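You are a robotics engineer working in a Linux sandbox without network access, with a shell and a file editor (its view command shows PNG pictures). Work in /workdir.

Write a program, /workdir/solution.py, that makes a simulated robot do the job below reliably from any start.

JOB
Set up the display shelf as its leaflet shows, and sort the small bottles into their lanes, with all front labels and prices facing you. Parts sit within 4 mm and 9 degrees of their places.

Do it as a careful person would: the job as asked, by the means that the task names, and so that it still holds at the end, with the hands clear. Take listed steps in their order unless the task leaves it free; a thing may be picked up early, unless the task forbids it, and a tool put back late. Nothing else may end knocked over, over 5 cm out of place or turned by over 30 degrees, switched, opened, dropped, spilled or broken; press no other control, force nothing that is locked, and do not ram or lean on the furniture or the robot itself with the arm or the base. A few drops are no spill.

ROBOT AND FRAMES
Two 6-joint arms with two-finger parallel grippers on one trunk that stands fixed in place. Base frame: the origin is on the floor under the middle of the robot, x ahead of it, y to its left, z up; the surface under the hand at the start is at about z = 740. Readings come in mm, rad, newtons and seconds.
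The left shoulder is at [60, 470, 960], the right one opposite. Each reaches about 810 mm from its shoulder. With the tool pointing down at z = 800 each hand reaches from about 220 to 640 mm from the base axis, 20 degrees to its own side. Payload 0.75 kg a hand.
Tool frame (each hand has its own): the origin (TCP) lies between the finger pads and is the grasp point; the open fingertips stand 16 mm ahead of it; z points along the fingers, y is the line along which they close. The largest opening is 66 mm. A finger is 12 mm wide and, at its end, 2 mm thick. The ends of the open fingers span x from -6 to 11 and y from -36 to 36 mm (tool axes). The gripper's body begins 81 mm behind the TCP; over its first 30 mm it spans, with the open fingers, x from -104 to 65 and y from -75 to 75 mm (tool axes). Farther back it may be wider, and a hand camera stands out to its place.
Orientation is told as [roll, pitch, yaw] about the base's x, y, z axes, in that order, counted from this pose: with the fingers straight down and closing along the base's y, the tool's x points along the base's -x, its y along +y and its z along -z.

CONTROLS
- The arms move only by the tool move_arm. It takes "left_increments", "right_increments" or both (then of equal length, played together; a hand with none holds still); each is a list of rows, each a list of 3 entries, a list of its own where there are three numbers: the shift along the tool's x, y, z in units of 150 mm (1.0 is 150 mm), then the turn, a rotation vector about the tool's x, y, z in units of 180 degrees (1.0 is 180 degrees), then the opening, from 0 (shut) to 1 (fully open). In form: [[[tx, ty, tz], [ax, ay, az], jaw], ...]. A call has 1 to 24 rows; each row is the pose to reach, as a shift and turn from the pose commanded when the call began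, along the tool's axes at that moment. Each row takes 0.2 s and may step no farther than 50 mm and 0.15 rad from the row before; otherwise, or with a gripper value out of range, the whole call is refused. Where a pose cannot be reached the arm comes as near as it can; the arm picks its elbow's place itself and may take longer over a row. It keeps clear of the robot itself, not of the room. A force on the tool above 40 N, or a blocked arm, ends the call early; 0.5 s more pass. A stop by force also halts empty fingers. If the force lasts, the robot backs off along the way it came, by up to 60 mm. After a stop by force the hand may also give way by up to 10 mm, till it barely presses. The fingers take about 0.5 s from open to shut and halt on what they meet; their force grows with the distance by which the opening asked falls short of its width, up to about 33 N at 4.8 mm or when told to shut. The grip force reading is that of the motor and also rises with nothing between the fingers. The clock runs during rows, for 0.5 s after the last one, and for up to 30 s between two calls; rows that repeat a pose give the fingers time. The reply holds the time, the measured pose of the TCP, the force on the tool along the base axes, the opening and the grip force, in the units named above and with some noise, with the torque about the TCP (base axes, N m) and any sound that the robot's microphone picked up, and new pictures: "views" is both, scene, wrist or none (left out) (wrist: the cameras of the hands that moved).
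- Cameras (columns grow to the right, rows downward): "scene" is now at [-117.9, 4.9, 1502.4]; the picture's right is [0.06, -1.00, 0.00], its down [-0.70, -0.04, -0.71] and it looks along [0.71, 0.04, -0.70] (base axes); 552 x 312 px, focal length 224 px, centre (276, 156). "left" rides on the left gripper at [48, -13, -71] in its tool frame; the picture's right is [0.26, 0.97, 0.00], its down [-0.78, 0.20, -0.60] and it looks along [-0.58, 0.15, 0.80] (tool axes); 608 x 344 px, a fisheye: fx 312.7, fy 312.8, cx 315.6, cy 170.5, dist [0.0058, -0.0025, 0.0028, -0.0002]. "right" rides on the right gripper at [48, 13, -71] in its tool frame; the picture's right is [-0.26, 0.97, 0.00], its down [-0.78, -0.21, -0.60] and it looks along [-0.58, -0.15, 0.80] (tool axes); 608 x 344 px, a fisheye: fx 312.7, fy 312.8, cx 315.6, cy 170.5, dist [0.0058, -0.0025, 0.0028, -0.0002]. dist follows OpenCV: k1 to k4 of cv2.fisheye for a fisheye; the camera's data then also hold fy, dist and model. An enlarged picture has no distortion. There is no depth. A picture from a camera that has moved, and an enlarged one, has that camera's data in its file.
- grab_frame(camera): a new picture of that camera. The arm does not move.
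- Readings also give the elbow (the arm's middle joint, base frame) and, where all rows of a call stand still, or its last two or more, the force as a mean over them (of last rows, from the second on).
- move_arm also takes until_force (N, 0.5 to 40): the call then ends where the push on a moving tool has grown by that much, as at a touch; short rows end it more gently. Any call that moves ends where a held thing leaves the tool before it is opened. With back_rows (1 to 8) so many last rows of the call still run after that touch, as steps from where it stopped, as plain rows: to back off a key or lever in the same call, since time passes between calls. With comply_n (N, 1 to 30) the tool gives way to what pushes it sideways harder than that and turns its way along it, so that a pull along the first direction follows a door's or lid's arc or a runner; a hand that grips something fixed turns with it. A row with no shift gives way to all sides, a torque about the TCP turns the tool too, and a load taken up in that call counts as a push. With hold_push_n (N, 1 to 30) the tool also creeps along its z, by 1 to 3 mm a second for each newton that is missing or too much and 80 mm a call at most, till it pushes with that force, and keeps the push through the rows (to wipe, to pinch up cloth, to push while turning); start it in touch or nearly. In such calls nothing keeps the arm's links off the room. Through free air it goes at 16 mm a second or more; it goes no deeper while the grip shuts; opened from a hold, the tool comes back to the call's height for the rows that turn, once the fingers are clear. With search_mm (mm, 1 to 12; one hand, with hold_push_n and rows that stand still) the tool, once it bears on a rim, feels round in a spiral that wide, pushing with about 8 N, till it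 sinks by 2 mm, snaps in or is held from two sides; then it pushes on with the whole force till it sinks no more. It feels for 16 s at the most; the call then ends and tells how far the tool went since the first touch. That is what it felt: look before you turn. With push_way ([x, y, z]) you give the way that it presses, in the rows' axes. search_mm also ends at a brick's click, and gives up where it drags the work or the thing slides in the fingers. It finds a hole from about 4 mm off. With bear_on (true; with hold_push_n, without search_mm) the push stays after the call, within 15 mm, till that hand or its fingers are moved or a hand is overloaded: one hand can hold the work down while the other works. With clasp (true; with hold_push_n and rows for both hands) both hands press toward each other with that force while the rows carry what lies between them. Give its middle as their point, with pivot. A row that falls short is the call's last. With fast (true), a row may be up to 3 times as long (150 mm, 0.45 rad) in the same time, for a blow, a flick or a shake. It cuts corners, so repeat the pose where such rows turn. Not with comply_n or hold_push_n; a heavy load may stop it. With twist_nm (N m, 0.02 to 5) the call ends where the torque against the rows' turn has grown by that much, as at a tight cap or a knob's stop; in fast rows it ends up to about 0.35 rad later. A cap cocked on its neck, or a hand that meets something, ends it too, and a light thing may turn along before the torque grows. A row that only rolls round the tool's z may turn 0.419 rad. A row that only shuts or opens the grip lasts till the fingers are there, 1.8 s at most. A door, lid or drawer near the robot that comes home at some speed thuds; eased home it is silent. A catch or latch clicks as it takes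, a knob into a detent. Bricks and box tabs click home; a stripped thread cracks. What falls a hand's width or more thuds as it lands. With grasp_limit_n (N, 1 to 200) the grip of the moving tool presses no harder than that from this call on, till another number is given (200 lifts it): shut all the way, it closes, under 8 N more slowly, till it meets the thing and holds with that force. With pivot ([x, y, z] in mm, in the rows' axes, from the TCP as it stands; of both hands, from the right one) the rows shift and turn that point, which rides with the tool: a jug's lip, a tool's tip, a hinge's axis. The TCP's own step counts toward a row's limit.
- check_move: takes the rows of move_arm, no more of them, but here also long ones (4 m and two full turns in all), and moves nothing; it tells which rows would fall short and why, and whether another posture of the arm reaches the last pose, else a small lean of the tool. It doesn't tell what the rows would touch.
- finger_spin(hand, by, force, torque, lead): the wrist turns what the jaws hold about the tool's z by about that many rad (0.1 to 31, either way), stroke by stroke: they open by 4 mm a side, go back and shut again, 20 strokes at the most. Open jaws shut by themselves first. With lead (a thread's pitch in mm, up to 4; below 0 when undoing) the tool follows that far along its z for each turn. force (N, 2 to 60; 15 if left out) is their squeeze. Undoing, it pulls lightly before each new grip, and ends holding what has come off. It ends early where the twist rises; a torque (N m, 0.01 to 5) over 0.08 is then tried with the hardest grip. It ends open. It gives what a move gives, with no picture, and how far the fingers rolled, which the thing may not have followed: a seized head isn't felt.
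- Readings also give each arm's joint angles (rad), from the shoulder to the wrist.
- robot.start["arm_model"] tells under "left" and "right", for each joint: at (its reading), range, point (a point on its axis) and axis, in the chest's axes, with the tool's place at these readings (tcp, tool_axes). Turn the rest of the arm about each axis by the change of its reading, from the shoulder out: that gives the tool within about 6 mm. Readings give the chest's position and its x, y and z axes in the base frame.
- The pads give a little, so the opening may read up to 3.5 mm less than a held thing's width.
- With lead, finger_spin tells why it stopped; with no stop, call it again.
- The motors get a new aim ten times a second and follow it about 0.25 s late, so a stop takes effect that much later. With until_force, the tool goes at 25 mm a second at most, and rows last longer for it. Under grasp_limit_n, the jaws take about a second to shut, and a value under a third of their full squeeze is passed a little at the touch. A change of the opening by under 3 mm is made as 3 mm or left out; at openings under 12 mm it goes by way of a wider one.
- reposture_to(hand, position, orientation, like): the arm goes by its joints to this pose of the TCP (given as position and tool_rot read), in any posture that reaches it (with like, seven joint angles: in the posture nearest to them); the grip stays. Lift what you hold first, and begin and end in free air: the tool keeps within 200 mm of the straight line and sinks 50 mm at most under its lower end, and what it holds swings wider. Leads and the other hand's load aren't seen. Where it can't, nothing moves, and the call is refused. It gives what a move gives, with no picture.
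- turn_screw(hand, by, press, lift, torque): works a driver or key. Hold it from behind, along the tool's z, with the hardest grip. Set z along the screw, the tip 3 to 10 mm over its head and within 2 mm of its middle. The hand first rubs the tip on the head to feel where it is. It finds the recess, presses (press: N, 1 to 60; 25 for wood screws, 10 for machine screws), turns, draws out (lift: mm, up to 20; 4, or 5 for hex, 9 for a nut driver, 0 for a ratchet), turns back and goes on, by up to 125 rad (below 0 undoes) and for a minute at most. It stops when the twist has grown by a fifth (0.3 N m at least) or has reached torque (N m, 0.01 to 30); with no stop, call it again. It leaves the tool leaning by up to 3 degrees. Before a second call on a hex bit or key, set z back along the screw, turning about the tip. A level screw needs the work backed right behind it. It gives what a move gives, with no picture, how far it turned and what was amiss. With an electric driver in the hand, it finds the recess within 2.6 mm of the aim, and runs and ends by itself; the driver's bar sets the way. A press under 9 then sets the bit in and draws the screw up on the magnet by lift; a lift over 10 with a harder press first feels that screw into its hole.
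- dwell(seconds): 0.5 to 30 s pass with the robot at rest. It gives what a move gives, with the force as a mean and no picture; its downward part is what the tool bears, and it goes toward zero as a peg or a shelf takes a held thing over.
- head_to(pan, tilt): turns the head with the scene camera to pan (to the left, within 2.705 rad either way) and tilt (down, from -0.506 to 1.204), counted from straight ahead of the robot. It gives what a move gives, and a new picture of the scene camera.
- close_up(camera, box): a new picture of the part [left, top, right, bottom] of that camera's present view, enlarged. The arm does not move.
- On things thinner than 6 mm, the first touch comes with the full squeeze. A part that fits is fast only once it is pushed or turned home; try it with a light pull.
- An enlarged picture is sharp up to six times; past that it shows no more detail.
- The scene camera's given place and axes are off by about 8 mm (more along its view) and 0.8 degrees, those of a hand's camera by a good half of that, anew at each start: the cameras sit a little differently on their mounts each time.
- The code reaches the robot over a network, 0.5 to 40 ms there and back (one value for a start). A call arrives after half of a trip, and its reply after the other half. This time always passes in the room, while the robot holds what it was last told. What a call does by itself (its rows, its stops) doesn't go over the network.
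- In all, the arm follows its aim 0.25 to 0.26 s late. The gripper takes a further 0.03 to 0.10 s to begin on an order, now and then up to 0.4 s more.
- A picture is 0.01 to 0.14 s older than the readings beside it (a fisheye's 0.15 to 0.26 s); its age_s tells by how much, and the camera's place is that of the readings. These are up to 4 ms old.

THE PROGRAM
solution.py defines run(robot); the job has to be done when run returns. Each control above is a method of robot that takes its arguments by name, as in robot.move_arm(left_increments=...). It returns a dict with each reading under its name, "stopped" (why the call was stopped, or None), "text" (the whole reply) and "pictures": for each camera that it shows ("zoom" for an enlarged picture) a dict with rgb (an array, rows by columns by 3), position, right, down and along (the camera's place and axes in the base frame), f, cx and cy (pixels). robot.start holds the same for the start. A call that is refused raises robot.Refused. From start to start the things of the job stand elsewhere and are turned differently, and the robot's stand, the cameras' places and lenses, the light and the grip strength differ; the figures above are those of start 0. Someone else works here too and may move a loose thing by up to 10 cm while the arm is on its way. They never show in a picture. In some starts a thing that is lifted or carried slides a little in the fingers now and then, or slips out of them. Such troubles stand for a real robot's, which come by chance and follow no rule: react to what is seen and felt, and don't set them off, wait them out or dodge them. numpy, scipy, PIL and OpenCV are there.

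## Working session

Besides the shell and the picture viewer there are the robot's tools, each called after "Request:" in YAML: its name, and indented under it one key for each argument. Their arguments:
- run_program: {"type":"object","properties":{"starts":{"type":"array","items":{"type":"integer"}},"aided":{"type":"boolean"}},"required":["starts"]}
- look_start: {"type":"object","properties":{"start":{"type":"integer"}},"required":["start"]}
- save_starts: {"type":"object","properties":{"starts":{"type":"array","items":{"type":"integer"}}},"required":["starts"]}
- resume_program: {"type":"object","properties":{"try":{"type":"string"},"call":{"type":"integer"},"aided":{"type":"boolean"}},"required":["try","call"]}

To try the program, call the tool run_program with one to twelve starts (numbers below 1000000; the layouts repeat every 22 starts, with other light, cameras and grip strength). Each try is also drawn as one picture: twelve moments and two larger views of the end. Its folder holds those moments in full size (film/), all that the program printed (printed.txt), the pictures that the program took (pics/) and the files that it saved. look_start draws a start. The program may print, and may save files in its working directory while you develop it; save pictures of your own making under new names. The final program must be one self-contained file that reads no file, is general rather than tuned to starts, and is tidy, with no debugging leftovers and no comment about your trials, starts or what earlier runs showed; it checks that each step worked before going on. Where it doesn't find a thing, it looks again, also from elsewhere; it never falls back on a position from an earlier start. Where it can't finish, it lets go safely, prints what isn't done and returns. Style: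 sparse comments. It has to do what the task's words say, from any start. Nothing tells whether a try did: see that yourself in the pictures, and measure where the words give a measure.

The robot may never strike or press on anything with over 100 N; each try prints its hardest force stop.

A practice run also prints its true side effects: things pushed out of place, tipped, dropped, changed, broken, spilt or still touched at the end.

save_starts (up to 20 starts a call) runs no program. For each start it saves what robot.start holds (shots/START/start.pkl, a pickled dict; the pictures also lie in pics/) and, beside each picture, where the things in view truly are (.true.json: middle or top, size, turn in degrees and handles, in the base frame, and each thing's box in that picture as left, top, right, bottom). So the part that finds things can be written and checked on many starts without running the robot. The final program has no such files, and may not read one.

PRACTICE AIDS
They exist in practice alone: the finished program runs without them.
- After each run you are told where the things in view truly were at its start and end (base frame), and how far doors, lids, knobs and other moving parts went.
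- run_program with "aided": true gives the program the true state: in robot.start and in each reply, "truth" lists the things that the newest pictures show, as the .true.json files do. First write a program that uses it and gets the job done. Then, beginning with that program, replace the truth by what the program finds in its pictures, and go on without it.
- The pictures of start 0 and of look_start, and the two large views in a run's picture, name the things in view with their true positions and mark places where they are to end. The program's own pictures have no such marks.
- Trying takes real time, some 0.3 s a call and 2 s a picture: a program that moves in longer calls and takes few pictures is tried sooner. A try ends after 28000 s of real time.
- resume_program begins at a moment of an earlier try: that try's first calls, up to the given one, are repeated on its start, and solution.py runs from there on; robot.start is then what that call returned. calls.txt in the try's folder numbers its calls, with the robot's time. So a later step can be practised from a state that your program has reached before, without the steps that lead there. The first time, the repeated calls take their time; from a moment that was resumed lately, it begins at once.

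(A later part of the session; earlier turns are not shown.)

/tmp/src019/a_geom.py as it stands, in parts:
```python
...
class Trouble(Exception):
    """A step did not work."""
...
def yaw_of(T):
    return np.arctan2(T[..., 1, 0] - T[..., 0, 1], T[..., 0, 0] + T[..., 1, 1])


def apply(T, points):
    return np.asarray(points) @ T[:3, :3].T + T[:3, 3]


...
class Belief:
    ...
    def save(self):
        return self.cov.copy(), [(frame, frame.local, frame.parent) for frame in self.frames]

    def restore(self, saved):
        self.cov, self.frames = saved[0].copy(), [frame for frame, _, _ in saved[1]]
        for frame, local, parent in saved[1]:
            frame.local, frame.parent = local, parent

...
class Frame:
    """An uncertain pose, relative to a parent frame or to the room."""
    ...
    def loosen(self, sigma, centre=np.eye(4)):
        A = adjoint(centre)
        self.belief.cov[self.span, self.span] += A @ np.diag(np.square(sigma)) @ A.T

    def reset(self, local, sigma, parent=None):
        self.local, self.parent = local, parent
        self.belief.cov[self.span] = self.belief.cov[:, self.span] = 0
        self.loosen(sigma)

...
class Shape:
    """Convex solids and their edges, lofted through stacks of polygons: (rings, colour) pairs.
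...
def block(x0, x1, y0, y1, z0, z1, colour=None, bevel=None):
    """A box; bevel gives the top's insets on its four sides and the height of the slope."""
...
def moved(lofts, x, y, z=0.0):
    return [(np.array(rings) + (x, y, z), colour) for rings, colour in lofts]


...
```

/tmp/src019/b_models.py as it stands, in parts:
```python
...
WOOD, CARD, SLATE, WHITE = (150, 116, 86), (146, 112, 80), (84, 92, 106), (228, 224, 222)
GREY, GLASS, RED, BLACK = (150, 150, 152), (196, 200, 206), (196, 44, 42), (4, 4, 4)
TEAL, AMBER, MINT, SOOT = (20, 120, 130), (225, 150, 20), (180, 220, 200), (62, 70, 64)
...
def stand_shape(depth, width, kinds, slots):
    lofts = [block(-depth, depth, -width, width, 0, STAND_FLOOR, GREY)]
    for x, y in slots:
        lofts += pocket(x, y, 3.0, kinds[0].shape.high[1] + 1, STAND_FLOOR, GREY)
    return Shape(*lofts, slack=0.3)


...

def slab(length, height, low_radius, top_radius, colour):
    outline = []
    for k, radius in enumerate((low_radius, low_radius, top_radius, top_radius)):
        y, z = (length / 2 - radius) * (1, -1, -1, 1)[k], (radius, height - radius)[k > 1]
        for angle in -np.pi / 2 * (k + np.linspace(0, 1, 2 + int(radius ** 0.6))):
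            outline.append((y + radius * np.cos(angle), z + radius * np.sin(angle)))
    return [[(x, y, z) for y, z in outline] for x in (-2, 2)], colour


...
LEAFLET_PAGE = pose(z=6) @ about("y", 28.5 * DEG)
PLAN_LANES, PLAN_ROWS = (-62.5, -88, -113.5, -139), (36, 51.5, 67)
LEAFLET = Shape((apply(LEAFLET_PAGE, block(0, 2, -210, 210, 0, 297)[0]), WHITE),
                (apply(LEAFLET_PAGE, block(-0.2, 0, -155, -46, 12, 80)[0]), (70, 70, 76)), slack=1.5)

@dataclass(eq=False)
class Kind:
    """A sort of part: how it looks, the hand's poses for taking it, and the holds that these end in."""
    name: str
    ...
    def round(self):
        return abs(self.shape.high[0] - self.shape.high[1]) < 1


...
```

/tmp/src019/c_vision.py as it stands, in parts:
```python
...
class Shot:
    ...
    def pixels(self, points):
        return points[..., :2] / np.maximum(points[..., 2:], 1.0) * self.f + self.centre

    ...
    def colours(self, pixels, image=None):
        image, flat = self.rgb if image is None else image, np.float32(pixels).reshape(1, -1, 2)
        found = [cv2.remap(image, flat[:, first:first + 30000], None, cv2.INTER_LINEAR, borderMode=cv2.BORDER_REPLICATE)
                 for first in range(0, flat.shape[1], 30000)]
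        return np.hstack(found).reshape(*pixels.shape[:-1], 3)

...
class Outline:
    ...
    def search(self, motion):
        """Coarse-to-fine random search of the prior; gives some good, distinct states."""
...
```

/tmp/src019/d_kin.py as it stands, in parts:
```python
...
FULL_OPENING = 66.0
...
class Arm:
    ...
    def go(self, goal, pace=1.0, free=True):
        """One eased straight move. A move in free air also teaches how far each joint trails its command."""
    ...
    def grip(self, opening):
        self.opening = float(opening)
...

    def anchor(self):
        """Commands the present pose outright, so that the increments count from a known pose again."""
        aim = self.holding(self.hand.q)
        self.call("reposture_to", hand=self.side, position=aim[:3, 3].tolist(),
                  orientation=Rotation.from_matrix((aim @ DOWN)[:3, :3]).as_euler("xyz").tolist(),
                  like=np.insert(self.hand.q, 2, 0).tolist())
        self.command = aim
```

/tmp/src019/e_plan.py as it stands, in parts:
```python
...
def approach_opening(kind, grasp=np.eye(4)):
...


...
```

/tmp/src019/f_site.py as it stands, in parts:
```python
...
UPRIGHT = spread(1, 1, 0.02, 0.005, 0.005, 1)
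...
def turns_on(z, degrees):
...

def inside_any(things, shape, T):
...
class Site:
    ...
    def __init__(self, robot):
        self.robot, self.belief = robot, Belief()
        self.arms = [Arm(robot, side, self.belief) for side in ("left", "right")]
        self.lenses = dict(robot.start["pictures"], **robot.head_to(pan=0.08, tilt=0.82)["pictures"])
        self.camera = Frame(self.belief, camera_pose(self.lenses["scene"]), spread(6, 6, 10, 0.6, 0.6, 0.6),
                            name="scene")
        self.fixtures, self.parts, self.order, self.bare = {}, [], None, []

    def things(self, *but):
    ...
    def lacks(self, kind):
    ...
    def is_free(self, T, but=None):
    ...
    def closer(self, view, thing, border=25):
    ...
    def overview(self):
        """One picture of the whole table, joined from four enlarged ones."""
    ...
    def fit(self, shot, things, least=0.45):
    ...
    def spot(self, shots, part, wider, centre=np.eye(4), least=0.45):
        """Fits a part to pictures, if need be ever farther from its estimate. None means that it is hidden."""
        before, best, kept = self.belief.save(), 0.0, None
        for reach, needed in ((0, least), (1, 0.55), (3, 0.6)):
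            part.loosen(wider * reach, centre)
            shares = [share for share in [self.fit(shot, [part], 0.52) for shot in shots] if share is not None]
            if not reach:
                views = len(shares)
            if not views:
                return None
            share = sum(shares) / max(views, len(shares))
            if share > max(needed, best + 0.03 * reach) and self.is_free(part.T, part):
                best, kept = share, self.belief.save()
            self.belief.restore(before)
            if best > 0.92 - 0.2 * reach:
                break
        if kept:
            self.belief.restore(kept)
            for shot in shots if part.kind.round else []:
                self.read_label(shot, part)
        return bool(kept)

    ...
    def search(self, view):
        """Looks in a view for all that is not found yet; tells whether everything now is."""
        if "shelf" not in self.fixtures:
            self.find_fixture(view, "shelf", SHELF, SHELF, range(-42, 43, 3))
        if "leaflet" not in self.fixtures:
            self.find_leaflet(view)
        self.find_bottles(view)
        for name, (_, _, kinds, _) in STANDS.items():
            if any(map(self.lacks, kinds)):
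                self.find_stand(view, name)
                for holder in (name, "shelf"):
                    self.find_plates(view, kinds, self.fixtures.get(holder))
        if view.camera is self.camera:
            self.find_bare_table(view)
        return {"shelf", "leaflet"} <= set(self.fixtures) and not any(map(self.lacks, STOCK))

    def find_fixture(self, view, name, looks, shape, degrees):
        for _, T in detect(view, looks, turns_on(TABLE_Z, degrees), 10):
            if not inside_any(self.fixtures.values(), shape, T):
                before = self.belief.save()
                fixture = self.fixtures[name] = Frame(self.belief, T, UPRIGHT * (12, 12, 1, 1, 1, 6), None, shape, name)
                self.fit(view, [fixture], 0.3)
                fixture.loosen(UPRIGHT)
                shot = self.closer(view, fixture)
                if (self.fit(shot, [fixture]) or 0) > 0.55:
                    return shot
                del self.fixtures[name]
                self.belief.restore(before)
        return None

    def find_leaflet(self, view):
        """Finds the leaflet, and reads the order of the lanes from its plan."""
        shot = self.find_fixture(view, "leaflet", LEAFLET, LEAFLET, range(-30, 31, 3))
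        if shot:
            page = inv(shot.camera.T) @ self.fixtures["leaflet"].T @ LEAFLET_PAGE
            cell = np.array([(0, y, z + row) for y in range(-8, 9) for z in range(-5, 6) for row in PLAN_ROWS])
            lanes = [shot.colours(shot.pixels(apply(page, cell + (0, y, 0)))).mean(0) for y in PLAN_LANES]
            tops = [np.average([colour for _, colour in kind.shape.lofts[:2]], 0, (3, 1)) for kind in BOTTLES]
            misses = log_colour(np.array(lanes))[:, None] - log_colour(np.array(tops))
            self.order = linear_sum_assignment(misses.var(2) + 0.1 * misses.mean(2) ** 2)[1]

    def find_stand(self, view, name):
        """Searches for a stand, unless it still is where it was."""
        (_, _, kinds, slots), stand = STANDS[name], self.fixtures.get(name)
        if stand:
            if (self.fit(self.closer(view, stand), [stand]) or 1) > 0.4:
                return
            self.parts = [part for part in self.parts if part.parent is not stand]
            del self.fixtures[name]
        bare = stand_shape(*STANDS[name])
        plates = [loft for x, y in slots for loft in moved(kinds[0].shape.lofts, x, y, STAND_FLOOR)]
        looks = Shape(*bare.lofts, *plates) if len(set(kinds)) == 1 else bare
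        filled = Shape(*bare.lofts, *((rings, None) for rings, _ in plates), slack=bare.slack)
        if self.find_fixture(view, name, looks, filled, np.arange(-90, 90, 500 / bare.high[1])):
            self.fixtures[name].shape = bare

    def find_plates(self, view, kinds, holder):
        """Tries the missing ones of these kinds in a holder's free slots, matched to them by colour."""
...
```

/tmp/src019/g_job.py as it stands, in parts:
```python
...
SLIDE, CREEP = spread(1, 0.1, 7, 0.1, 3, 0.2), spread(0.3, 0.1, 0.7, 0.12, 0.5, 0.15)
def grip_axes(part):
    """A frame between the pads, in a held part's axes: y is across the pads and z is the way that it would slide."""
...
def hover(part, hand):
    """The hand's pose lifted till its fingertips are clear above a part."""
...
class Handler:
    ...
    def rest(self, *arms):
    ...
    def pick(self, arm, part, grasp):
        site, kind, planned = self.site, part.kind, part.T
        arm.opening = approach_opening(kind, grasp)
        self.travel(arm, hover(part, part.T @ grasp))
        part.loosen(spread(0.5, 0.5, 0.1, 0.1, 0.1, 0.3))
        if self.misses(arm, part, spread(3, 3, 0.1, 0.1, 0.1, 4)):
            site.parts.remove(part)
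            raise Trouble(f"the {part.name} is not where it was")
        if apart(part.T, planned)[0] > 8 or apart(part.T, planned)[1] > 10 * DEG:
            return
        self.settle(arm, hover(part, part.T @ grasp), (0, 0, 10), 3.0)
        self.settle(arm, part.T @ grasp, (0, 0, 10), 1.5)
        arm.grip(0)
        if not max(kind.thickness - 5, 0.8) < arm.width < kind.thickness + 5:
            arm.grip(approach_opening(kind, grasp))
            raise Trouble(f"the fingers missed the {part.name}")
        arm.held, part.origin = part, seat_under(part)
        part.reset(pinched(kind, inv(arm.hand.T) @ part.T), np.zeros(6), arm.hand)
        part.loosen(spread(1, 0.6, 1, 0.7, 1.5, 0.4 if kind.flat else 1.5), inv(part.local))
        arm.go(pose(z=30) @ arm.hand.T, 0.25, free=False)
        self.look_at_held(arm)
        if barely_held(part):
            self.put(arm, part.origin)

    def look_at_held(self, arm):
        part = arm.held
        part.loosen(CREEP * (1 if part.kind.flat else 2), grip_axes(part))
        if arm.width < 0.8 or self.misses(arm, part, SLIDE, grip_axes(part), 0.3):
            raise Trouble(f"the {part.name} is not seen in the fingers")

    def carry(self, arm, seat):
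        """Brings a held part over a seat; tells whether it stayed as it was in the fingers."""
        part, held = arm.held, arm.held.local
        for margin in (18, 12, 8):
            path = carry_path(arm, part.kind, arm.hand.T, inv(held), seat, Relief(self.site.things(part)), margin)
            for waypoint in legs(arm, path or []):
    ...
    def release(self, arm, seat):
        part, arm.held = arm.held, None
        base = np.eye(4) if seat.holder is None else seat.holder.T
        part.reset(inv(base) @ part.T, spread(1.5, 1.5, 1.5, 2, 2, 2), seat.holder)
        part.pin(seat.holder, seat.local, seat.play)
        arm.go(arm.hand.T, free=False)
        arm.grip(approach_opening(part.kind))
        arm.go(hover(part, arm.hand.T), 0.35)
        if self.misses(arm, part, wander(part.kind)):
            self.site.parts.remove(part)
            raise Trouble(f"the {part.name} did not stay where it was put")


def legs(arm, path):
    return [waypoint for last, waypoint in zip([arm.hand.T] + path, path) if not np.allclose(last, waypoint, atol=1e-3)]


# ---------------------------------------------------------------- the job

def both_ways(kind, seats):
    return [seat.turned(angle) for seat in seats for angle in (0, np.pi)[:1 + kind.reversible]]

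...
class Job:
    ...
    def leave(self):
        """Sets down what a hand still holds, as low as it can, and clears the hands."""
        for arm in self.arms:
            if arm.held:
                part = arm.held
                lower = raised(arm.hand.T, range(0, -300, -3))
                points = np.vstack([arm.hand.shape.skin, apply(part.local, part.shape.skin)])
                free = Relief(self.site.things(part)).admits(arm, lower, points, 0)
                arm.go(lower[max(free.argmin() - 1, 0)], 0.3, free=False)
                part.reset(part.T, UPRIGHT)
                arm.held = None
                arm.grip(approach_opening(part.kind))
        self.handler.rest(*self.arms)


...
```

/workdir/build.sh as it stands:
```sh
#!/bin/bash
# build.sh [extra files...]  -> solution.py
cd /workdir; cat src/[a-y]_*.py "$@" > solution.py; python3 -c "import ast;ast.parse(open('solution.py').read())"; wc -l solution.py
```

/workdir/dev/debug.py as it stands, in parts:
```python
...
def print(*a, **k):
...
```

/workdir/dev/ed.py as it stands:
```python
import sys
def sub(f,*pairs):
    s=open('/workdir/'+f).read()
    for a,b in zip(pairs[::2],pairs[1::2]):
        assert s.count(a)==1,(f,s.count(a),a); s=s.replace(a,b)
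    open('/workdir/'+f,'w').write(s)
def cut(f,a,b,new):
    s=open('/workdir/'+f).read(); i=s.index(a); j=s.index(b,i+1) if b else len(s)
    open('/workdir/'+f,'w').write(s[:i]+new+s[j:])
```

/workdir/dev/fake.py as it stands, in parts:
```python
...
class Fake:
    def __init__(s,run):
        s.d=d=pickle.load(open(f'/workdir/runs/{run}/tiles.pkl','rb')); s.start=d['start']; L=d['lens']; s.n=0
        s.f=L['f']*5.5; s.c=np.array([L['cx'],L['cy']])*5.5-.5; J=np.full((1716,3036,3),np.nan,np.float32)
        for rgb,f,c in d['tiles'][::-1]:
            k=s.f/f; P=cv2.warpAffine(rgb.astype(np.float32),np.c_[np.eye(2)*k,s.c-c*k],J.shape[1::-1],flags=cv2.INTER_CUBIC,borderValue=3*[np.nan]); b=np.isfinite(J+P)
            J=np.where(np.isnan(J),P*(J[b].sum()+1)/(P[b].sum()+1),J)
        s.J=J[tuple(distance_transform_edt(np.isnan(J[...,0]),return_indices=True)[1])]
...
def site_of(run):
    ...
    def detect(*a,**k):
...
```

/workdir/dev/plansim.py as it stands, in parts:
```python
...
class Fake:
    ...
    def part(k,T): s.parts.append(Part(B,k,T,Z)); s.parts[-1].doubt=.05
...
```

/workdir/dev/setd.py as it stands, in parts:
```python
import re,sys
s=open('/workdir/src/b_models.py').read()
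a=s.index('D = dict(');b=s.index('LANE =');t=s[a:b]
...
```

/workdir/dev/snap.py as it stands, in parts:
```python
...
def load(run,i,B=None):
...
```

Request:
resume_program:
  try: "019_start168"
  call: 500

```text
start 168: the program ran to its end; ended at 623 s after 7 calls; force stops 0; side effects: shelf toilet2 is still touched; picture: runs/021_start168/film.png
truly, at the start (base frame, mm): lane divider middle [351.0, 356.0, 775.0], turned -81.0 degrees; lane divider middle [384.0, 362.0, 775.0], turned -81.0 degrees; lane divider middle [418.0, 367.0, 775.0], turned -81.0 degrees; front guard middle [640.0, 60.0, 768.0], turned -86.0 degrees; toilet cleaner ticket middle [425.0, -313.0, 771.0], turned -108.0 degrees; bathroom cleaner ticket middle [410.0, -207.0, 771.0], turned -108.0 degrees; bleach ticket middle [379.0, -298.0, 771.0], turned -108.0 degrees; floor cleaner ticket middle [455.0, -222.0, 771.0], turned -108.0 degrees; small bleach bottle middle [523.0, 494.0, 837.0], turned 61.0 degrees; small toilet cleaner bottle middle [540.0, 409.0, 829.0], turned -71.0 degrees; small floor cleaner bottle middle [558.0, 321.0, 829.0], turned 93.0 degrees; small bathroom cleaner bottle middle [599.0, 509.0, 829.0], turned -93.0 degrees; small toilet cleaner bottle middle [617.0, 422.0, 829.0], turned 116.0 degrees; small bleach bottle middle [634.0, 337.0, 837.0], turned -149.0 degrees; small bathroom cleaner bottle middle [555.0, -188.0, 829.0], turned 97.0 degrees; small floor cleaner bottle middle [557.0, -275.0, 829.0], turned -99.0 degrees
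truly, at the end (base frame, mm): lane divider middle [496.0, 143.0, 783.0], turned 180.0 degrees; lane divider middle [495.0, 65.0, 783.0], turned -180.0 degrees; lane divider middle [496.0, -13.0, 783.0], turned 0.0 degrees; front guard middle [408.0, 65.0, 776.0], turned -90.0 degrees; toilet cleaner ticket middle [384.0, 181.0, 779.0], turned -90.0 degrees; bathroom cleaner ticket middle [383.0, 104.0, 779.0], turned -90.0 degrees; bleach ticket middle [383.0, 27.0, 779.0], turned -90.0 degrees; floor cleaner ticket middle [383.0, -51.0, 779.0], turned -90.0 degrees; small bleach bottle middle [523.0, 494.0, 837.0], turned 61.0 degrees; small toilet cleaner bottle middle [542.0, 184.0, 841.0], turned -87.0 degrees; small floor cleaner bottle middle [558.0, 321.0, 829.0], turned 93.0 degrees; small bathroom cleaner bottle middle [600.0, 509.0, 829.0], turned -93.0 degrees; small toilet cleaner bottle middle [496.0, 182.0, 841.0], turned -89.0 degrees; small bleach bottle middle [634.0, 337.0, 837.0], turned -149.0 degrees; small bathroom cleaner bottle middle [555.0, -188.0, 829.0], turned 97.0 degrees; small floor cleaner bottle middle [557.0, -275.0, 829.0], turned -99.0 degrees
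617.8 [298.1, 12.1, 889.4] 23.9 31.9 None
620.4 [296.8, 13.3, 912.3] 18.9 0.1 stopped in row 9 (left hand): the held thing left the tool; the commanded pose is now the measured one
622.8 [296.8, 13.3, 912.4] 18.9 0.2 None
```

```bash
cd /workdir; cat > zz.sh <<'EOF'
#!/bin/bash
cd /workdir; python3 -c "
import cv2,glob,numpy as np
fs=sorted(glob.glob('runs/$1*/z*.png'),key=lambda f:int(f.split('/z')[-1][:-4]))
s=${2:-1}; c=${3:-2}
ims=[cv2.resize(cv2.imread(f),(int(552*s),int(312*s)),interpolation=cv2.INTER_AREA) for f in fs]
ims+=[0*ims[0]]*(-len(ims)%c)
cv2.imwrite('m.png',np.vstack([np.hstack(ims[i:i+c]) for i in range(0,len(ims),c)]))"
EOF
chmod +x zz.sh; ./zz.sh 021 0.8
```

```text
(no output)
```

View /workdir/m.png

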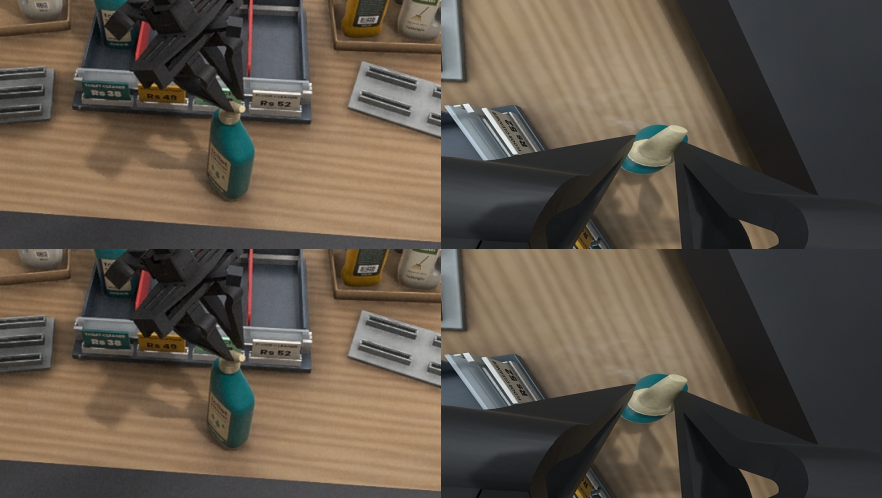

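```bash
cd /workdir; ./build.sh dev/debug.py; cat runs/01[789]*/log.txt | awk '/PICK/{n=$5; if($6=="ticket"||$7=="ticket")n="ticket"} $3=="grip" && $5=="0" && $6>0{print n,$6,$7}' | python3 -c "
import sys,collections,numpy as np
d=collections.defaultdict(list)
for l in sys.stdin: n,w,f=l.split(); d[n].append((float(w),float(f)))
for n in d: print(n,len(d[n]),np.percentile(d[n],[0,5,50,95,100],axis=0).T.round(1).tolist())"
cd dev; python3 - <<'EOF'
from snap import *
s,d=load('017_start100',13)
T=[t.T for t in d['th'] if t.name=='leaflet'][0]
P=inv(s.camera.T)@T@LEAFLET_PAGE
y,z=np.meshgrid(np.arange(220,-220,-.4),np.arange(300,-10,-.4))
im=s.colours(s.pixels(apply(P,np.dstack([0*y,y,z])))).astype(np.uint8).copy()
for Y in range(-200,201,50): cv2.putText(im,str(Y),(int((220-Y)/.4),12),0,.4,(255,0,0)); im[:,int((220-Y)/.4)][::4]=(255,0,0)
for Z in range(0,300,50): cv2.putText(im,str(Z),(0,int((300-Z)/.4)),0,.4,(255,0,0)); im[int((300-Z)/.4)][::4]=(255,0,0)
cv2.imwrite('../m.png',im[...,::-1])
EOF
```

```text
1996 solution.py
divider 79 [[2.7, 2.7, 2.9, 3.1, 3.1], [19.5, 19.8, 32.9, 33.4, 33.7]]
front 20 [[2.9, 2.9, 3.0, 3.2, 3.5], [19.6, 22.1, 32.5, 33.4, 33.4]]
ticket 82 [[2.7, 2.7, 2.9, 3.0, 3.1], [19.5, 21.2, 32.8, 33.5, 33.7]]
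toilet 81 [[23.5, 23.6, 23.9, 24.4, 24.6], [19.5, 20.6, 32.7, 33.3, 33.5]]
bathroom 68 [[27.2, 27.4, 28.4, 28.5, 28.8], [19.9, 20.6, 32.7, 33.4, 33.6]]
bleach 56 [[24.8, 24.8, 25.0, 25.2, 25.3], [19.7, 21.4, 32.8, 33.3, 33.6]]
floor 57 [[22.6, 22.7, 23.2, 23.6, 23.9], [19.8, 20.2, 32.7, 33.4, 33.7]]
```

View /workdir/m.png

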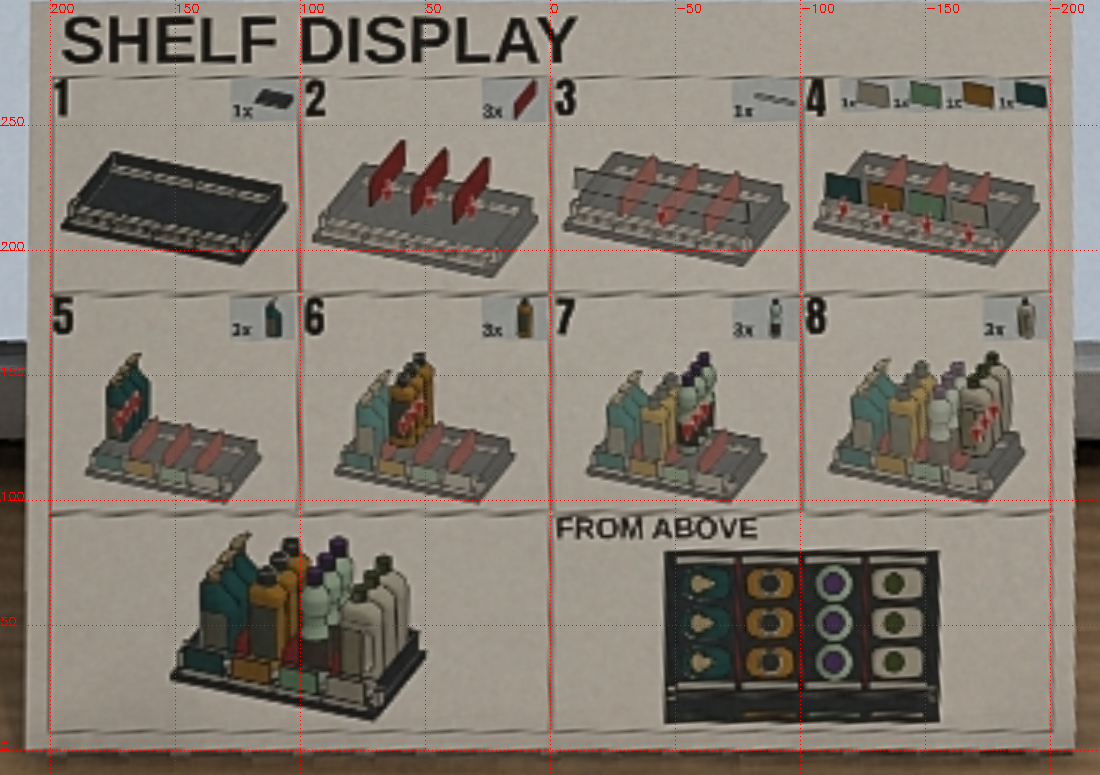

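```bash
cd /workdir/dev; python3 - <<'EOF'
from ed import *
cut('src/b_models.py','LEAFLET = Shape(','''

@dataclass''','''LEAFLET = leaflet_shape()
''')
sub('src/b_models.py','''def slab(''','''def leaflet_shape():
    """The page with its plan of the lanes and its top row of drawings."""
    drawing = [[(x, y, z) for y, z in ((196, 208), (174, 240), (104, 224), (122, 194))] for x in (-0.2, 0)]
    lofts = [block(0, 2, -210, 210, 0, 297, WHITE), block(-0.2, 0, -155, -46, 12, 80, INK), (drawing, INK)]
    for y in (-100, -200.5, -301):
        lofts += moved([(drawing, GREY)], 0, y)
    return Shape(*((apply(LEAFLET_PAGE, rings), colour) for rings, colour in lofts), slack=1.5)


def slab(''',
'''GREY, GLASS, RED, BLACK = (150, 150, 152), (196, 200, 206), (196, 44, 42), (4, 4, 4)''',
'''GREY, GLASS, RED, BLACK, INK = (150, 150, 152), (196, 200, 206), (196, 44, 42), (4, 4, 4), (70, 70, 76)''')
cut('src/f_site.py','    def find_fixture(','    def find_leaflet','''    def find_fixture(self, view, name, looks, shape, degrees):
        """Adds a fixture at the best fitting of the places that look like it; gives the picture that confirms it."""
        places = [T for _, T in detect(view, looks, turns_on(TABLE_Z, degrees), 10)
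                  if not inside_any(self.fixtures.values(), shape, T)]
        before, best = self.belief.save(), (0.3, None)
        fixture = self.fixtures[name] = Frame(self.belief, np.eye(4), UPRIGHT, None, shape, name)
        start = self.belief.save()
        for T in places:
            fixture.reset(T, UPRIGHT * (12, 12, 1, 1, 1, 6))
            share = self.fit(view, [fixture], 0.3) or 0
            if share > best[0] + 0.05:
                best = share, self.belief.save()
            self.belief.restore(start)
        if best[1]:
            self.belief.restore(best[1])
            fixture.loosen(UPRIGHT)
            shot = self.closer(view, fixture)
            if (self.fit(shot, [fixture]) or 0) > 0.6:
                return shot
        del self.fixtures[name]
        return self.belief.restore(before)

''')
sub('src/f_site.py',
'''self.fixtures, self.parts, self.order, self.bare = {}, [], None, []''',
'''self.fixtures, self.parts, self.order, self.bare, self.shelved = {}, [], None, [], set()''',
'''                for holder in (name, "shelf"):
                    self.find_plates(view, kinds, self.fixtures.get(holder))
''','''                self.find_plates(view, kinds, self.fixtures.get(name))
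                if self.shelved.intersection(kinds):
                    self.find_plates(view, kinds, self.fixtures["shelf"])
''',
'''            if share > max(needed, best + 0.03 * reach) and self.is_free(part.T, part):
''','''            possible = self.is_free(part.T, part) and (isinstance(part.parent, Hand) or part.T[2, 2] > np.cos(16 * DEG))
            if possible and share > max(needed, best + 0.03 * reach):
''')
sub('src/d_kin.py','''    def anchor(self):''','''    def squeeze(self, kind):
        """Grips with full force and tells whether a part is there. The fingers do not snap shut if it slips out."""
        self.grip(max(kind.thickness - 5.5, 0))
        return self.opening + 0.8 < self.width < kind.thickness + 5

    def anchor(self):''')
sub('src/g_job.py',
'''        arm.grip(0)
        if not max(kind.thickness - 5, 0.8) < arm.width < kind.thickness + 5:
            arm.grip(approach_opening(kind, grasp))
            raise Trouble(f"the fingers missed the {part.name}")
''','''        if not arm.squeeze(kind):
            self.back_off(arm, part)
            site.parts.remove(part)
            raise Trouble(f"the fingers missed the {part.name}")
''',
'''if arm.width < 0.8 or self.misses''','''if arm.width < arm.opening + 0.8 or self.misses''',
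'''        arm.go(arm.hand.T, free=False)
        arm.grip(approach_opening(part.kind))
        arm.go(hover(part, arm.hand.T), 0.35)
''','''        if seat.holder is self.site.fixtures["shelf"]:
            self.site.shelved.add(part.kind)
        arm.go(arm.hand.T, free=False)
        self.back_off(arm, part)
''',
'''did not stay where it was put")
''','''did not stay where it was put")

    def back_off(self, arm, part):
        arm.grip(max(approach_opening(part.kind), min(arm.width + 8, FULL_OPENING)))
        arm.go(hover(part, arm.hand.T), 0.35)

    def let_go(self, arm):
        part, arm.held = arm.held, None
        part.reset(part.T, UPRIGHT)
        self.back_off(arm, part)
''',
'''            arm.grip(0)
            if arm.width > 0.8:
                return arm.held.loosen(SLIDE, grip_axes(arm.held))
            self.site.parts.remove(arm.held)
            self.fallen, arm.held = arm.held.kind, None
''','''            part = arm.held
            if arm.squeeze(part.kind):
                return part.loosen(SLIDE, grip_axes(part))
            self.fallen = part.kind
            try:
                self.handler.let_go(arm)
                self.handler.rest(arm)
            finally:
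                self.site.parts.remove(part)
''',
'''                part.reset(part.T, UPRIGHT)
                arm.held = None
                arm.grip(approach_opening(part.kind))
''','''                self.handler.let_go(arm)
''')
EOF
cat > fake2.py <<'EOF'
# offline survey from the snaps of a run
from fake import *
import os
ST=pickle.load(open('/workdir/runs/012_start66/tiles.pkl','rb'))
class Fake2(Fake):
    def __init__(s,run):
        D=[pickle.load(open(f'/workdir/runs/{run}/snap/{i}.pkl','rb')) for i in range(8,12)]
        print(D[0].keys(), D[0]['f'], D[0]['centre'])
Fake2('019_start165')
EOF
python3 fake2.py; python3 -c "
import pickle;d=pickle.load(open('/workdir/runs/012_start66/tiles.pkl','rb'));print(d.keys(),{k:v for k,v in d['lens'].items() if k!='rgb'})"; ls; grep -l tiles.pkl *.py
```

```text
dict_keys(['f', 'centre', 'cam', 'name', 'things', 'truth', 'q', 'arms']) 674.9 [564.3 298.2]
dict_keys(['start', 'lens', 'last', 'tiles']) {'position': array([-120.4,    7. , 1498.6]), 'right': array([ 0.0806, -0.9967,  0.    ]), 'down': array([-0.7284, -0.0589, -0.6826]), 'along': array([ 0.6804,  0.055 , -0.7308]), 'f': 255.4, 'cx': 276.0, 'cy': 156.0, 'age_s': 0.115}
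arm.pkl
b0.pkl
b1.pkl
b2.pkl
b_models_param.py
ba.py
ba_shelf.py
base0.py
bench.py
bias.py
bp.py
c_wide_colour.py
cal_finger.py
cal_shelf.py
calib.py
debug.py
ed.py
exp1.py
exp2.py
exp3.py
exp_slip.py
fake.py
fake2.py
held.pkl
held.py
held2.pkl
lab.pkl
lib.py
loc1.pkl
loc3.pkl
loc8.pkl
o.txt
o0.txt
o1.txt
o2.txt
plansim.py
post.pkl
ps.sh
rule.py
setd.py
show.py
snap.py
snap2.py
t1.py
t10.py
t11.py
t12.py
t13.py
t14.py
t15.py
t16.py
t17.py
t18.py
t19.py
t2.py
t20.py
t3.py
t4.py
t5.py
t6.py
t7.py
t8.py
t9.py
tex_bathroom.npy
tex_bleach.npy
tex_floor.npy
tex_toilet.npy
truth.py
v1.py
v2.py
views.pkl
exp3.py
fake.py
fake2.py
```

```bash
cd /workdir/dev; cat > fake2.py <<'EOF'
# offline survey from the snaps of runs
from fake import *
import lib
ST=pickle.load(open('/workdir/runs/012_start66/tiles.pkl','rb'))
def prep(run):
    p=f'/workdir/runs/{run}/'
    if os.path.exists(p+'tiles.pkl'): return True
    ids=sorted(int(f[:-4]) for f in os.listdir(p+'snap') if f.endswith('png') and int(f[:-4])>10000) if os.path.isdir(p+'snap') else []
    if not ids or ids[0]>10020: return False
    n=ids[0]-10000
    D=[pickle.load(open(p+f'snap/{i}.pkl','rb')) for i in range(n-3,n+1)]; C=D[0]['cam']
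    lens=dict(position=C[:3,3],right=C[:3,0],down=C[:3,1],along=C[:3,2],f=235.,cx=276.,cy=156.)
    tiles=[(cv2.imread(p+f'snap/{i}.png')[...,::-1],d['f'],d['centre']) for i,d in zip(range(n-3,n+1),D)]
    pickle.dump(dict(start=dict(ST['start'],truth=D[0]['truth']),lens=lens,last=ST['last'],tiles=tiles),open(p+'tiles.pkl','wb'))
    return True
L={}
_f=lib.fit
def fit(shot,things,bodies,least):
    r=_f(shot,things,bodies,least); L.setdefault(things[0].name,[]).append(int((r or 0)*100)); return r
lib.fit=fit
if __name__=='__main__':
  runs=sys.argv[1:]
  if runs[0] in '01': runs=[r for r in sorted(os.listdir('/workdir/runs')) if r>='012' and prep(r)][int(runs[0])::2]
  for run in runs:
    prep(run); L.clear(); r,site=site_of(run); t=time.time(); ok=site.search(site.overview()); E=[]
    for tr in r.start['truth']:
        p=min(site.parts,key=lambda p:norm(apply(p.T,(0,0,p.shape.high[2]/2))-tr['centre']))
        E.append(np.r_[apply(p.T,(0,0,p.shape.high[2]/2))-tr['centre'],((yaw_of(p.T)/DEG-tr['yaw'])%(180 if p.kind.reversible else 360)-90)*(not p.kind.round)])
        if p.name not in tr['name']: print('WRONG',p.name,tr['name'])
    E=np.array(E).reshape(-1,4)
    print(run,ok,len(site.fixtures),{k.name for k in STOCK if site.lacks(k)} or '',site.order,len(E) and np.abs(E-np.median(E,0)).max(0).round(),' '.join('%s %s>%s'%(n[:3],'/'.join(map(str,L[n][:-1][:3])),L[n][-1]) for n in ['shelf','leaflet',*STANDS] if n in L),'%.0fs'%(time.time()-t),flush=True)
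EOF
python3 -c "
from fake2 import *
print(sum(prep(r) for r in sorted(os.listdir('/workdir/runs')) if r>='012'))"; (timeout 560 python3 fake2.py 0 > o0.txt 2>&1 & timeout 560 python3 fake2.py 1 > o1.txt 2>&1; wait); sort o0.txt o1.txt | cut -c1-170
```

```text
42
                                                                             ~~~~~~~~~~~~~^^
                                                                             ~~~~~~~~~~~~~^^
                          ~~~~~~~^^^^^^^
                          ~~~~~~~^^^^^^^
                   ~~~~~~~~~~~~~~^^^^^^^^^^^^^^^^^^^^^^^^^^^^^^^^^^^^^^^^^^^^^^^^^^^^^^^^^^^^^^^^^^^^^^^^
                   ~~~~~~~~~~~~~~^^^^^^^^^^^^^^^^^^^^^^^^^^^^^^^^^^^^^^^^^^^^^^^^^^^^^^^^^^^^^^^^^^^^^^^^
    corner, size = self.scene_box(np.array(list(itertools.product((300, 760), (-480, 660), (720, 930)))))
    corner, size = self.scene_box(np.array(list(itertools.product((300, 760), (-480, 660), (720, 930)))))
    prep(run); L.clear(); r,site=site_of(run); t=time.time(); ok=site.search(site.overview()); E=[]
    prep(run); L.clear(); r,site=site_of(run); t=time.time(); ok=site.search(site.overview()); E=[]
    self.rgb = np.asarray(picture["rgb"], np.float32)
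    self.rgb = np.asarray(picture["rgb"], np.float32)
    whole = Shot(self.lenses["scene"], self.camera)
    whole = Shot(self.lenses["scene"], self.camera)
  File "/workdir/dev/fake2.py", line 25, in <module>
  File "/workdir/dev/fake2.py", line 25, in <module>
  File "/workdir/src/c_vision.py", line 12, in __init__
  File "/workdir/src/c_vision.py", line 12, in __init__
  File "/workdir/src/f_site.py", line 108, in overview
  File "/workdir/src/f_site.py", line 108, in overview
  File "/workdir/src/f_site.py", line 78, in scene_box
  File "/workdir/src/f_site.py", line 78, in scene_box
012_start66 False 7 {'front guard'} [0 1 2 3] [ 31. 259.  69.   3.] she 72/52/50>77 lea 85/49/40>84 div 88/88/86>89 tic 88/87>88 gua 0/73/83>72 27s
012_start74 True 7  [0 1 2 3] [3. 2. 1. 3.] she 75/56/31>82 lea 87/38/36>86 div 75/75/75>84 tic 91/49>93 gua 71/43/52>86 29s
012_start76 True 7  [0 1 2 3] [3. 1. 1. 3.] she 75/32/53>79 lea 86/39/46>85 div 82/81/81>84 tic 87/87/37>91 gua 77/61/51>92 25s
012_start79 True 7  [0 1 2 3] [8. 3. 1. 4.] she 74/53/73>81 lea 85/52/85>84 div 91/91/90>93 tic 87/44/44>91 gua 82/82/82>96 27s
012_start83 True 7  [0 1 2 3] [1. 1. 1. 3.] she 75/51/54>80 lea 87/50/35>87 div 84/83/51>86 tic 90/46/47>92 gua 85/73/84>92 27s
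012_start87 True 7  [0 1 2 3] [2. 1. 1. 2.] she 73/32/52>80 lea 85/52/31>83 div 84/83/83>87 tic 87>90 gua 79/56/55>96 25s
KeyError: 'rgb'
KeyError: 'rgb'
Traceback (most recent call last):
Traceback (most recent call last):
WRONG bleach front guard
```

```bash
cd /workdir/dev; python3 - <<'EOF'
from ed import *
sub('dev/fake.py',"L=d['lens']; s.n=0","L=d['lens']; s.n=0; L.setdefault('rgb',np.zeros((312,552,3)))")
EOF
cat > t21.py <<'EOF'
from fake2 import *
runs=[r for r in sorted(os.listdir('/workdir/runs')) if r>='012' and prep(r)]
runs=list({r.split('start')[1]:r for r in runs}.values())[int(sys.argv[1])::2]
for run in runs:
    r,site=site_of(run); view=site.overview()
    site.find_fixture(view, "shelf", SHELF, SHELF, range(-42, 43, 3)); site.find_leaflet(view)
    name='guard stand'; bare=stand_shape(*STANDS[name]); plates=moved(GUARD.shape.lofts,0,0,STAND_FLOOR)
    looks=Shape(*bare.lofts,*plates,slack=.3); filled=Shape(*bare.lofts,*((r_,None) for r_,_ in plates),slack=.3)
    g=[t for t in r.start['truth'] if 'guard' in t['name']][0]['centre']; S=site.fixtures['shelf'].T[:2,3]
    off=(S-(408,15)+25)%50-25; out=[]
    for sc,T in detect(view,looks,turns_on(TABLE_Z,np.arange(-90,90,500/bare.high[1])),10):
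        if inside_any(site.fixtures.values(),filled,T): continue
        o='%.2f'%sc
        for sh in (filled,looks):
            b=site.belief.save(); f=site.fixtures[name]=Frame(site.belief,T,UPRIGHT*(12,12,1,1,1,6),None,sh,name)
            s=site.fit(view,[f],.3) or 0; o+=' %d(%.0f,%.0f)'%(s*100,*(f.T[:2,3]-off-g[:2])); del site.fixtures[name]; site.belief.restore(b)
        out.append(o)
    print(run[9:],site.order,L['leaflet'][-1],' | '.join(out[:3]),flush=True)
EOF
(timeout 560 python3 t21.py 0 > o0.txt 2>&1 & timeout 560 python3 t21.py 1 > o1.txt 2>&1; wait); sort -n o0.txt o1.txt | cut -c1-170
```

```text
0 [0 1 2 3] 84 0.24 0(-21,-4) 90(-4,-2) | 0.20 86(76,39) 49(49,35) | 0.19 62(2,-91) 61(2,-91)
1 [0 1 2 3] 85 0.41 86(-1,1) 88(-1,1) | 0.33 86(-1,-6) 87(-1,-6) | 0.32 86(-0,7) 88(-1,7)
3 [0 1 2 3] 80 0.41 93(-0,1) 86(-0,1) | 0.34 93(-0,-6) 86(-0,-6) | 0.33 71(3,51) 82(1,15)
5 [0 1 2 3] 86 0.43 79(-0,1) 84(-0,1) | 0.31 78(-1,-7) 85(-1,-7) | 0.29 59(-4,-51) 64(-4,-51)
66 [0 1 2 3] 84 0.25 0(-21,-0) 85(-4,2) | 0.21 73(1,3) 85(1,3) | 0.21 83(77,43) 45(49,39)
74 [0 1 2 3] 86 0.35 71(0,-1) 80(0,-1) | 0.27 48(-2,-36) 80(-1,-9) | 0.26 52(1,36) 80(0,8)
76 [0 1 2 3] 85 0.43 77(-0,1) 83(-0,1) | 0.33 59(-1,30) 83(-0,8) | 0.32 51(1,-35) 82(-0,-5)
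79 [0 1 2 3] 84 0.42 83(-1,-3) 86(-1,-3) | 0.32 83(-1,-10) 86(-1,-10) | 0.31 83(-0,5) 85(-1,5)
83 [0 1 2 3] 87 0.41 85(-0,0) 90(-0,0) | 0.33 68(-2,40) 89(-1,10) | 0.31 64(2,-35) 90(1,-8)
87 [0 1 2 3] 83 0.39 78(0,1) 84(0,1) | 0.31 59(4,-69) 62(4,-70) | 0.31 77(0,9) 83(0,9)
88 [0 1 2 3] 87 0.28 0(-20,-6) 80(-4,-4) | 0.21 44(-230,-243) 41(-233,-244) | 0.20 91(-4,-11) 79(-4,-11)
90 [0 1 2 3] 87 0.45 80(1,3) 83(0,3) | 0.36 81(1,-4) 82(1,-4) | 0.35 62(2,-36) 78(1,-11)
96 [0 1 2 3] 86 0.40 83(-0,-0) 87(-1,-0) | 0.31 81(-0,-8) 86(-1,-8) | 0.28 81(-0,7) 86(-0,7)
100 [0 1 2 3] 86 0.34 78(1,0) 87(1,0) | 0.25 77(2,-9) 85(1,-9) | 0.25 53(2,-70) 59(2,-71)
105 [0 1 2 3] 86 0.47 83(-0,1) 87(-0,1) | 0.32 83(-0,8) 87(-0,8) | 0.31 83(0,-6) 87(-0,-6)
107 [0 1 2 3] 84 0.53 82(-0,-0) 86(-1,-0) | 0.41 77(0,-16) 65(-1,-57) | 0.40 82(-1,7) 86(-1,7)
114 [0 1 2 3] 85 0.43 83(0,-3) 87(-0,-3) | 0.31 83(-0,4) 87(-0,4) | 0.29 67(3,-39) 85(1,-15)
116 [0 1 2 3] 87 0.47 82(-1,-1) 86(-1,-1) | 0.38 55(-1,-66) 59(-1,-66) | 0.37 81(-0,-10) 85(-1,-10)
125 [0 1 2 3] 87 0.34 90(-0,-3) 91(-0,-3) | 0.28 90(-1,5) 91(-1,5) | 0.27 64(-4,56) 75(-4,39)
128 [0 1 2 3] 86 0.47 90(-1,-1) 90(-1,-1) | 0.35 90(-0,-8) 90(-0,-8) | 0.34 88(-1,10) 89(-1,10)
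135 [0 1 2 3] 85 0.39 83(0,-2) 86(0,-2) | 0.34 83(1,8) 86(1,8) | 0.33 65(3,51) 69(3,51)
139 [0 1 2 3] 86 0.39 87(-0,-2) 86(-1,-2) | 0.34 64(4,-61) 67(3,-61) | 0.31 87(-0,5) 86(-1,5)
141 [0 1 2 3] 85 0.43 84(-0,0) 88(-0,0) | 0.34 84(-0,7) 88(-1,8) | 0.31 66(-3,-73) 69(-3,-60)
142 [0 1 2 3] 85 0.47 79(0,0) 83(0,0) | 0.37 79(0,-7) 83(0,-7) | 0.36 79(0,7) 83(0,7)
145 [0 1 2 3] 76 0.45 94(-0,2) 85(-1,2) | 0.36 94(-1,10) 85(-1,10) | 0.32 65(-1,46) 69(-1,46)
153 [0 1 2 3] 85 0.40 82(1,0) 85(0,0) | 0.33 57(4,-69) 58(3,-57) | 0.32 61(-1,39) 84(0,10)
165 [0 1 2 3] 85 0.44 85(-0,0) 88(-0,0) | 0.31 84(-1,9) 88(-1,9) | 0.29 84(-0,-7) 88(-0,-7)
168 [0 1 2 3] 86 0.39 82(1,-1) 85(1,-1) | 0.33 81(1,-10) 85(1,-10) | 0.32 81(0,4) 85(-0,4)
170 [0 1 2 3] 84 0.40 84(0,1) 86(0,1) | 0.31 64(-3,-70) 61(-4,-85) | 0.29 84(1,-6) 86(0,-6)
174 [0 1 2 3] 86 0.23 0(-16,-14) 82(-3,-3)
```

```bash
cd /workdir/dev; python3 - <<'EOF'
from ed import *
sub('src/f_site.py',
'def find_fixture(self, view, name, looks, shape, degrees):','def find_fixture(self, view, name, shape, degrees):',
'detect(view, looks, turns_on(TABLE_Z, degrees), 10)','detect(view, shape, turns_on(TABLE_Z, degrees), 25)',
'        for T in places:\n            fixture.reset','        for T in places[:6]:\n            fixture.reset',
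'"shelf", SHELF, SHELF,','"shelf", SHELF,','"leaflet", LEAFLET, LEAFLET,','"leaflet", LEAFLET,',
'''        looks = Shape(*bare.lofts, *plates) if len(set(kinds)) == 1 else bare
        filled = Shape(*bare.lofts, *((rings, None) for rings, _ in plates), slack=bare.slack)
        if self.find_fixture(view, name, looks, filled, ''','''        full = self.lacks(kinds[0]) == len(slots)
        filled = Shape(*bare.lofts, *((rings, colour if full else None) for rings, colour in plates), slack=bare.slack)
        if self.find_fixture(view, name, filled, ''')
sub('dev/fake2.py',"if runs[0] in '01': runs=[r for r in sorted(os.listdir('/workdir/runs')) if r>='012' and prep(r)][int(runs[0])::2]",
"if runs[0] in '01': runs=list({r.split('start')[1]:r for r in sorted(os.listdir('/workdir/runs')) if r>=(runs+['012'])[1] and prep(r)}.values())[int(runs[0])::2]")
EOF
(timeout 570 python3 fake2.py 0 > o0.txt 2>&1 & timeout 570 python3 fake2.py 1 > o1.txt 2>&1; wait); sort o0.txt o1.txt | cut -c10-170
```

```text
66 True 7  [0 1 2 3] [4. 1. 1. 3.] she 72/52/50>77 lea 85/49/40>84 div 86/86/85>84 tic 88/41/0>88 gua 85/85/46>92 23s
74 True 7  [0 1 2 3] [3. 2. 1. 3.] she 75/56/31>82 lea 87/38/36>86 div 83/82/82>87 tic 91/20/27>93 gua 80/64/79>91 26s
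76 True 7  [0 1 2 3] [3. 2. 1. 3.] she 75/32/53>79 lea 86/39/46>85 div 87/85/85>88 tic 87/85/83>92 gua 83/82/83>92 25s
79 True 7  [0 1 2 3] [8. 3. 1. 4.] she 74/53/73>81 lea 85/52/85>84 div 88/87/87>88 tic 87/42/48>92 gua 85/85/84>95 27s
83 True 7  [0 1 2 3] [1. 1. 1. 3.] she 75/51/54>80 lea 87/50/35>87 div 85/84/52>85 tic 90/37/39>92 gua 90/78/89>92 26s
87 True 7  [0 1 2 3] [2. 1. 1. 2.] she 73/32/52>80 lea 85/52/31>83 div 85/85/84>88 tic 86/85/42>91 gua 85/61/83>93 23s
0 True 7  [0 1 2 3] [3. 2. 1. 3.] she 74/53/55>77 lea 85/41/49>84 div 84/84/83>86 tic 88/38/40>87 gua 89/63/33>83 21s
1 True 7  [0 1 2 3] [2. 1. 1. 2.] she 76/54/69>79 lea 86/47/42>85 div 80/80/79>82 tic 87/42/44>87 gua 88/88/88>87 24s
3 True 7  [0 1 2 3] [2. 1. 1. 3.] she 75/56/55>75 lea 81/49/43>80 div 87/88/86>83 tic 88/21/87>88 gua 87/72/68>87 23s
5 True 7  [0 1 2 3] [2. 1. 1. 4.] she 71/66/29>74 lea 85/52/51>86 div 80/50/80>78 tic 84/37/24>88 gua 84/82/62>85 21s
105 True 7  [0 1 2 3] [3. 1. 1. 3.] she 77/52/56>81 lea 88/52/27>86 div 82/81/82>85 tic 92/49/42>91 gua 87/86/87>86 21s
107 True 7  [0 1 2 3] [4. 2. 1. 3.] she 76/71/56>79 lea 83/35/32>84 div 86/85/86>84 tic 87/86/45>88 gua 87/86/85>89 23s
88 True 7  [0 1 2 3] [6. 4. 1. 3.] she 74/68/53>76 lea 86/51/42>87 div 85/85/85>85 tic 88/47/47>87 gua 81/80/56>82 22s
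90 True 7  [0 1 2 3] [7. 2. 1. 4.] she 72/50/32>72 lea 86/39/38>87 div 87/83/86>84 tic 88/45/33>90 gua 81/80/65>83 21s
100 True 7  [0 1 2 3] [3. 2. 1. 4.] she 73/54/67>77 lea 88/43/41>86 div 83/83/83>85 tic 91/89/39>92 gua 86/86/86>85 22s
114 True 7  [0 1 2 3] [8. 2. 1. 3.] she 73/67/52>79 lea 85/52/39>85 div 85/81/85>82 tic 89/36/32>90 gua 87/87/84>86 24s
116 True 7  [0 1 2 3] [2. 1. 1. 2.] she 73/50/32>76 lea 85/50/51>87 div 63/62/62>71 tic 87/53/35>88 gua 86/62/86>87 24s
125 True 7  [0 1 2 3] [8. 4. 1. 3.] she 74/54/55>75 lea 87/52/52>87 div 82/82/82>76 tic 88/47/45>86 gua 90/70/90>83 21s
128 True 7  [0 1 2 3] [2. 1. 1. 3.] she 75/54/70>80 lea 85/54/86>86 div 87/87/85>88 tic 88/50/31>89 gua 90/88/70>87 21s
96 True 7  [0 1 2 3] [1. 2. 1. 3.] she 76/29/45>79 lea 87/39/45>86 div 86/87/86>80 tic 92/0/38>91 gua 87/86/67>86 21s
135 True 7  [0 1 2 3] [6. 2. 1. 3.] she 73/52/35>77 lea 87/49/38>85 div 84/80/85>83 tic 87/30/86>87 gua 86/65/86>85 24s
139 True 7  [0 1 2 3] [6. 2. 1. 3.] she 73/66/64>71 lea 85/52/38>86 div 87/86/87>79 tic 88/37/39>84 gua 85/67/83>84 23s
142 True 7  [0 1 2 3] [1. 2. 1. 2.] she 68/61/29>70 lea 86/85/39>85 div 79/79/78>77 tic 86/0/49>87 gua 84/84/84>83 23s
153 True 7  [0 1 2 3] [2. 2. 1. 3.] she 75/53/32>78 lea 84/52/84>85 div 85/85/55>81 tic 86/29/83>87 gua 85/65/85>86 22s
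141 True 7  [0 1 2 3] [1. 1. 1. 3.] she 72/50/51>77 lea 86/56/40>85 div 84/83/84>82 tic 89/41/50>90 gua 88/87/69>87 23s
145 True 7  [0 1 2 3] [3. 1. 1. 3.] she 74/72/52>68 lea 77/48/77>76 div 85/85/84>83 tic 88/42/35>87 gua 85/84/85>88 24s
165 True 7  [0 1 2 3] [2. 1. 1. 3.] she 79/56/32>80 lea 84/53/75>85 div 90/90/89>88 tic 91/47/44>92 gua 88/88/88>87 22s
168 True 7  [0 1 2 3] [4. 2. 1. 3.] she 73/33/51>73 lea 85/38/51>86 div 83/83/82>78 tic 85/37/30>80 gua 85/85/66>88 22s
170 True 7  [0 1 2 3] [1. 1. 1. 2.] she 77/70/71>78 lea 85/42/38>84 div 86/83/85>87 tic 89/43/88>87 gua 85/63/85>85 22s
174 True 7  [0 1 2 3] [2. 1. 1. 2.] she 75/70/56>78 lea 87/51/30>86 div 87/87/87>84 tic 89/88/0>90 gua 82/57/57>85 23s
```

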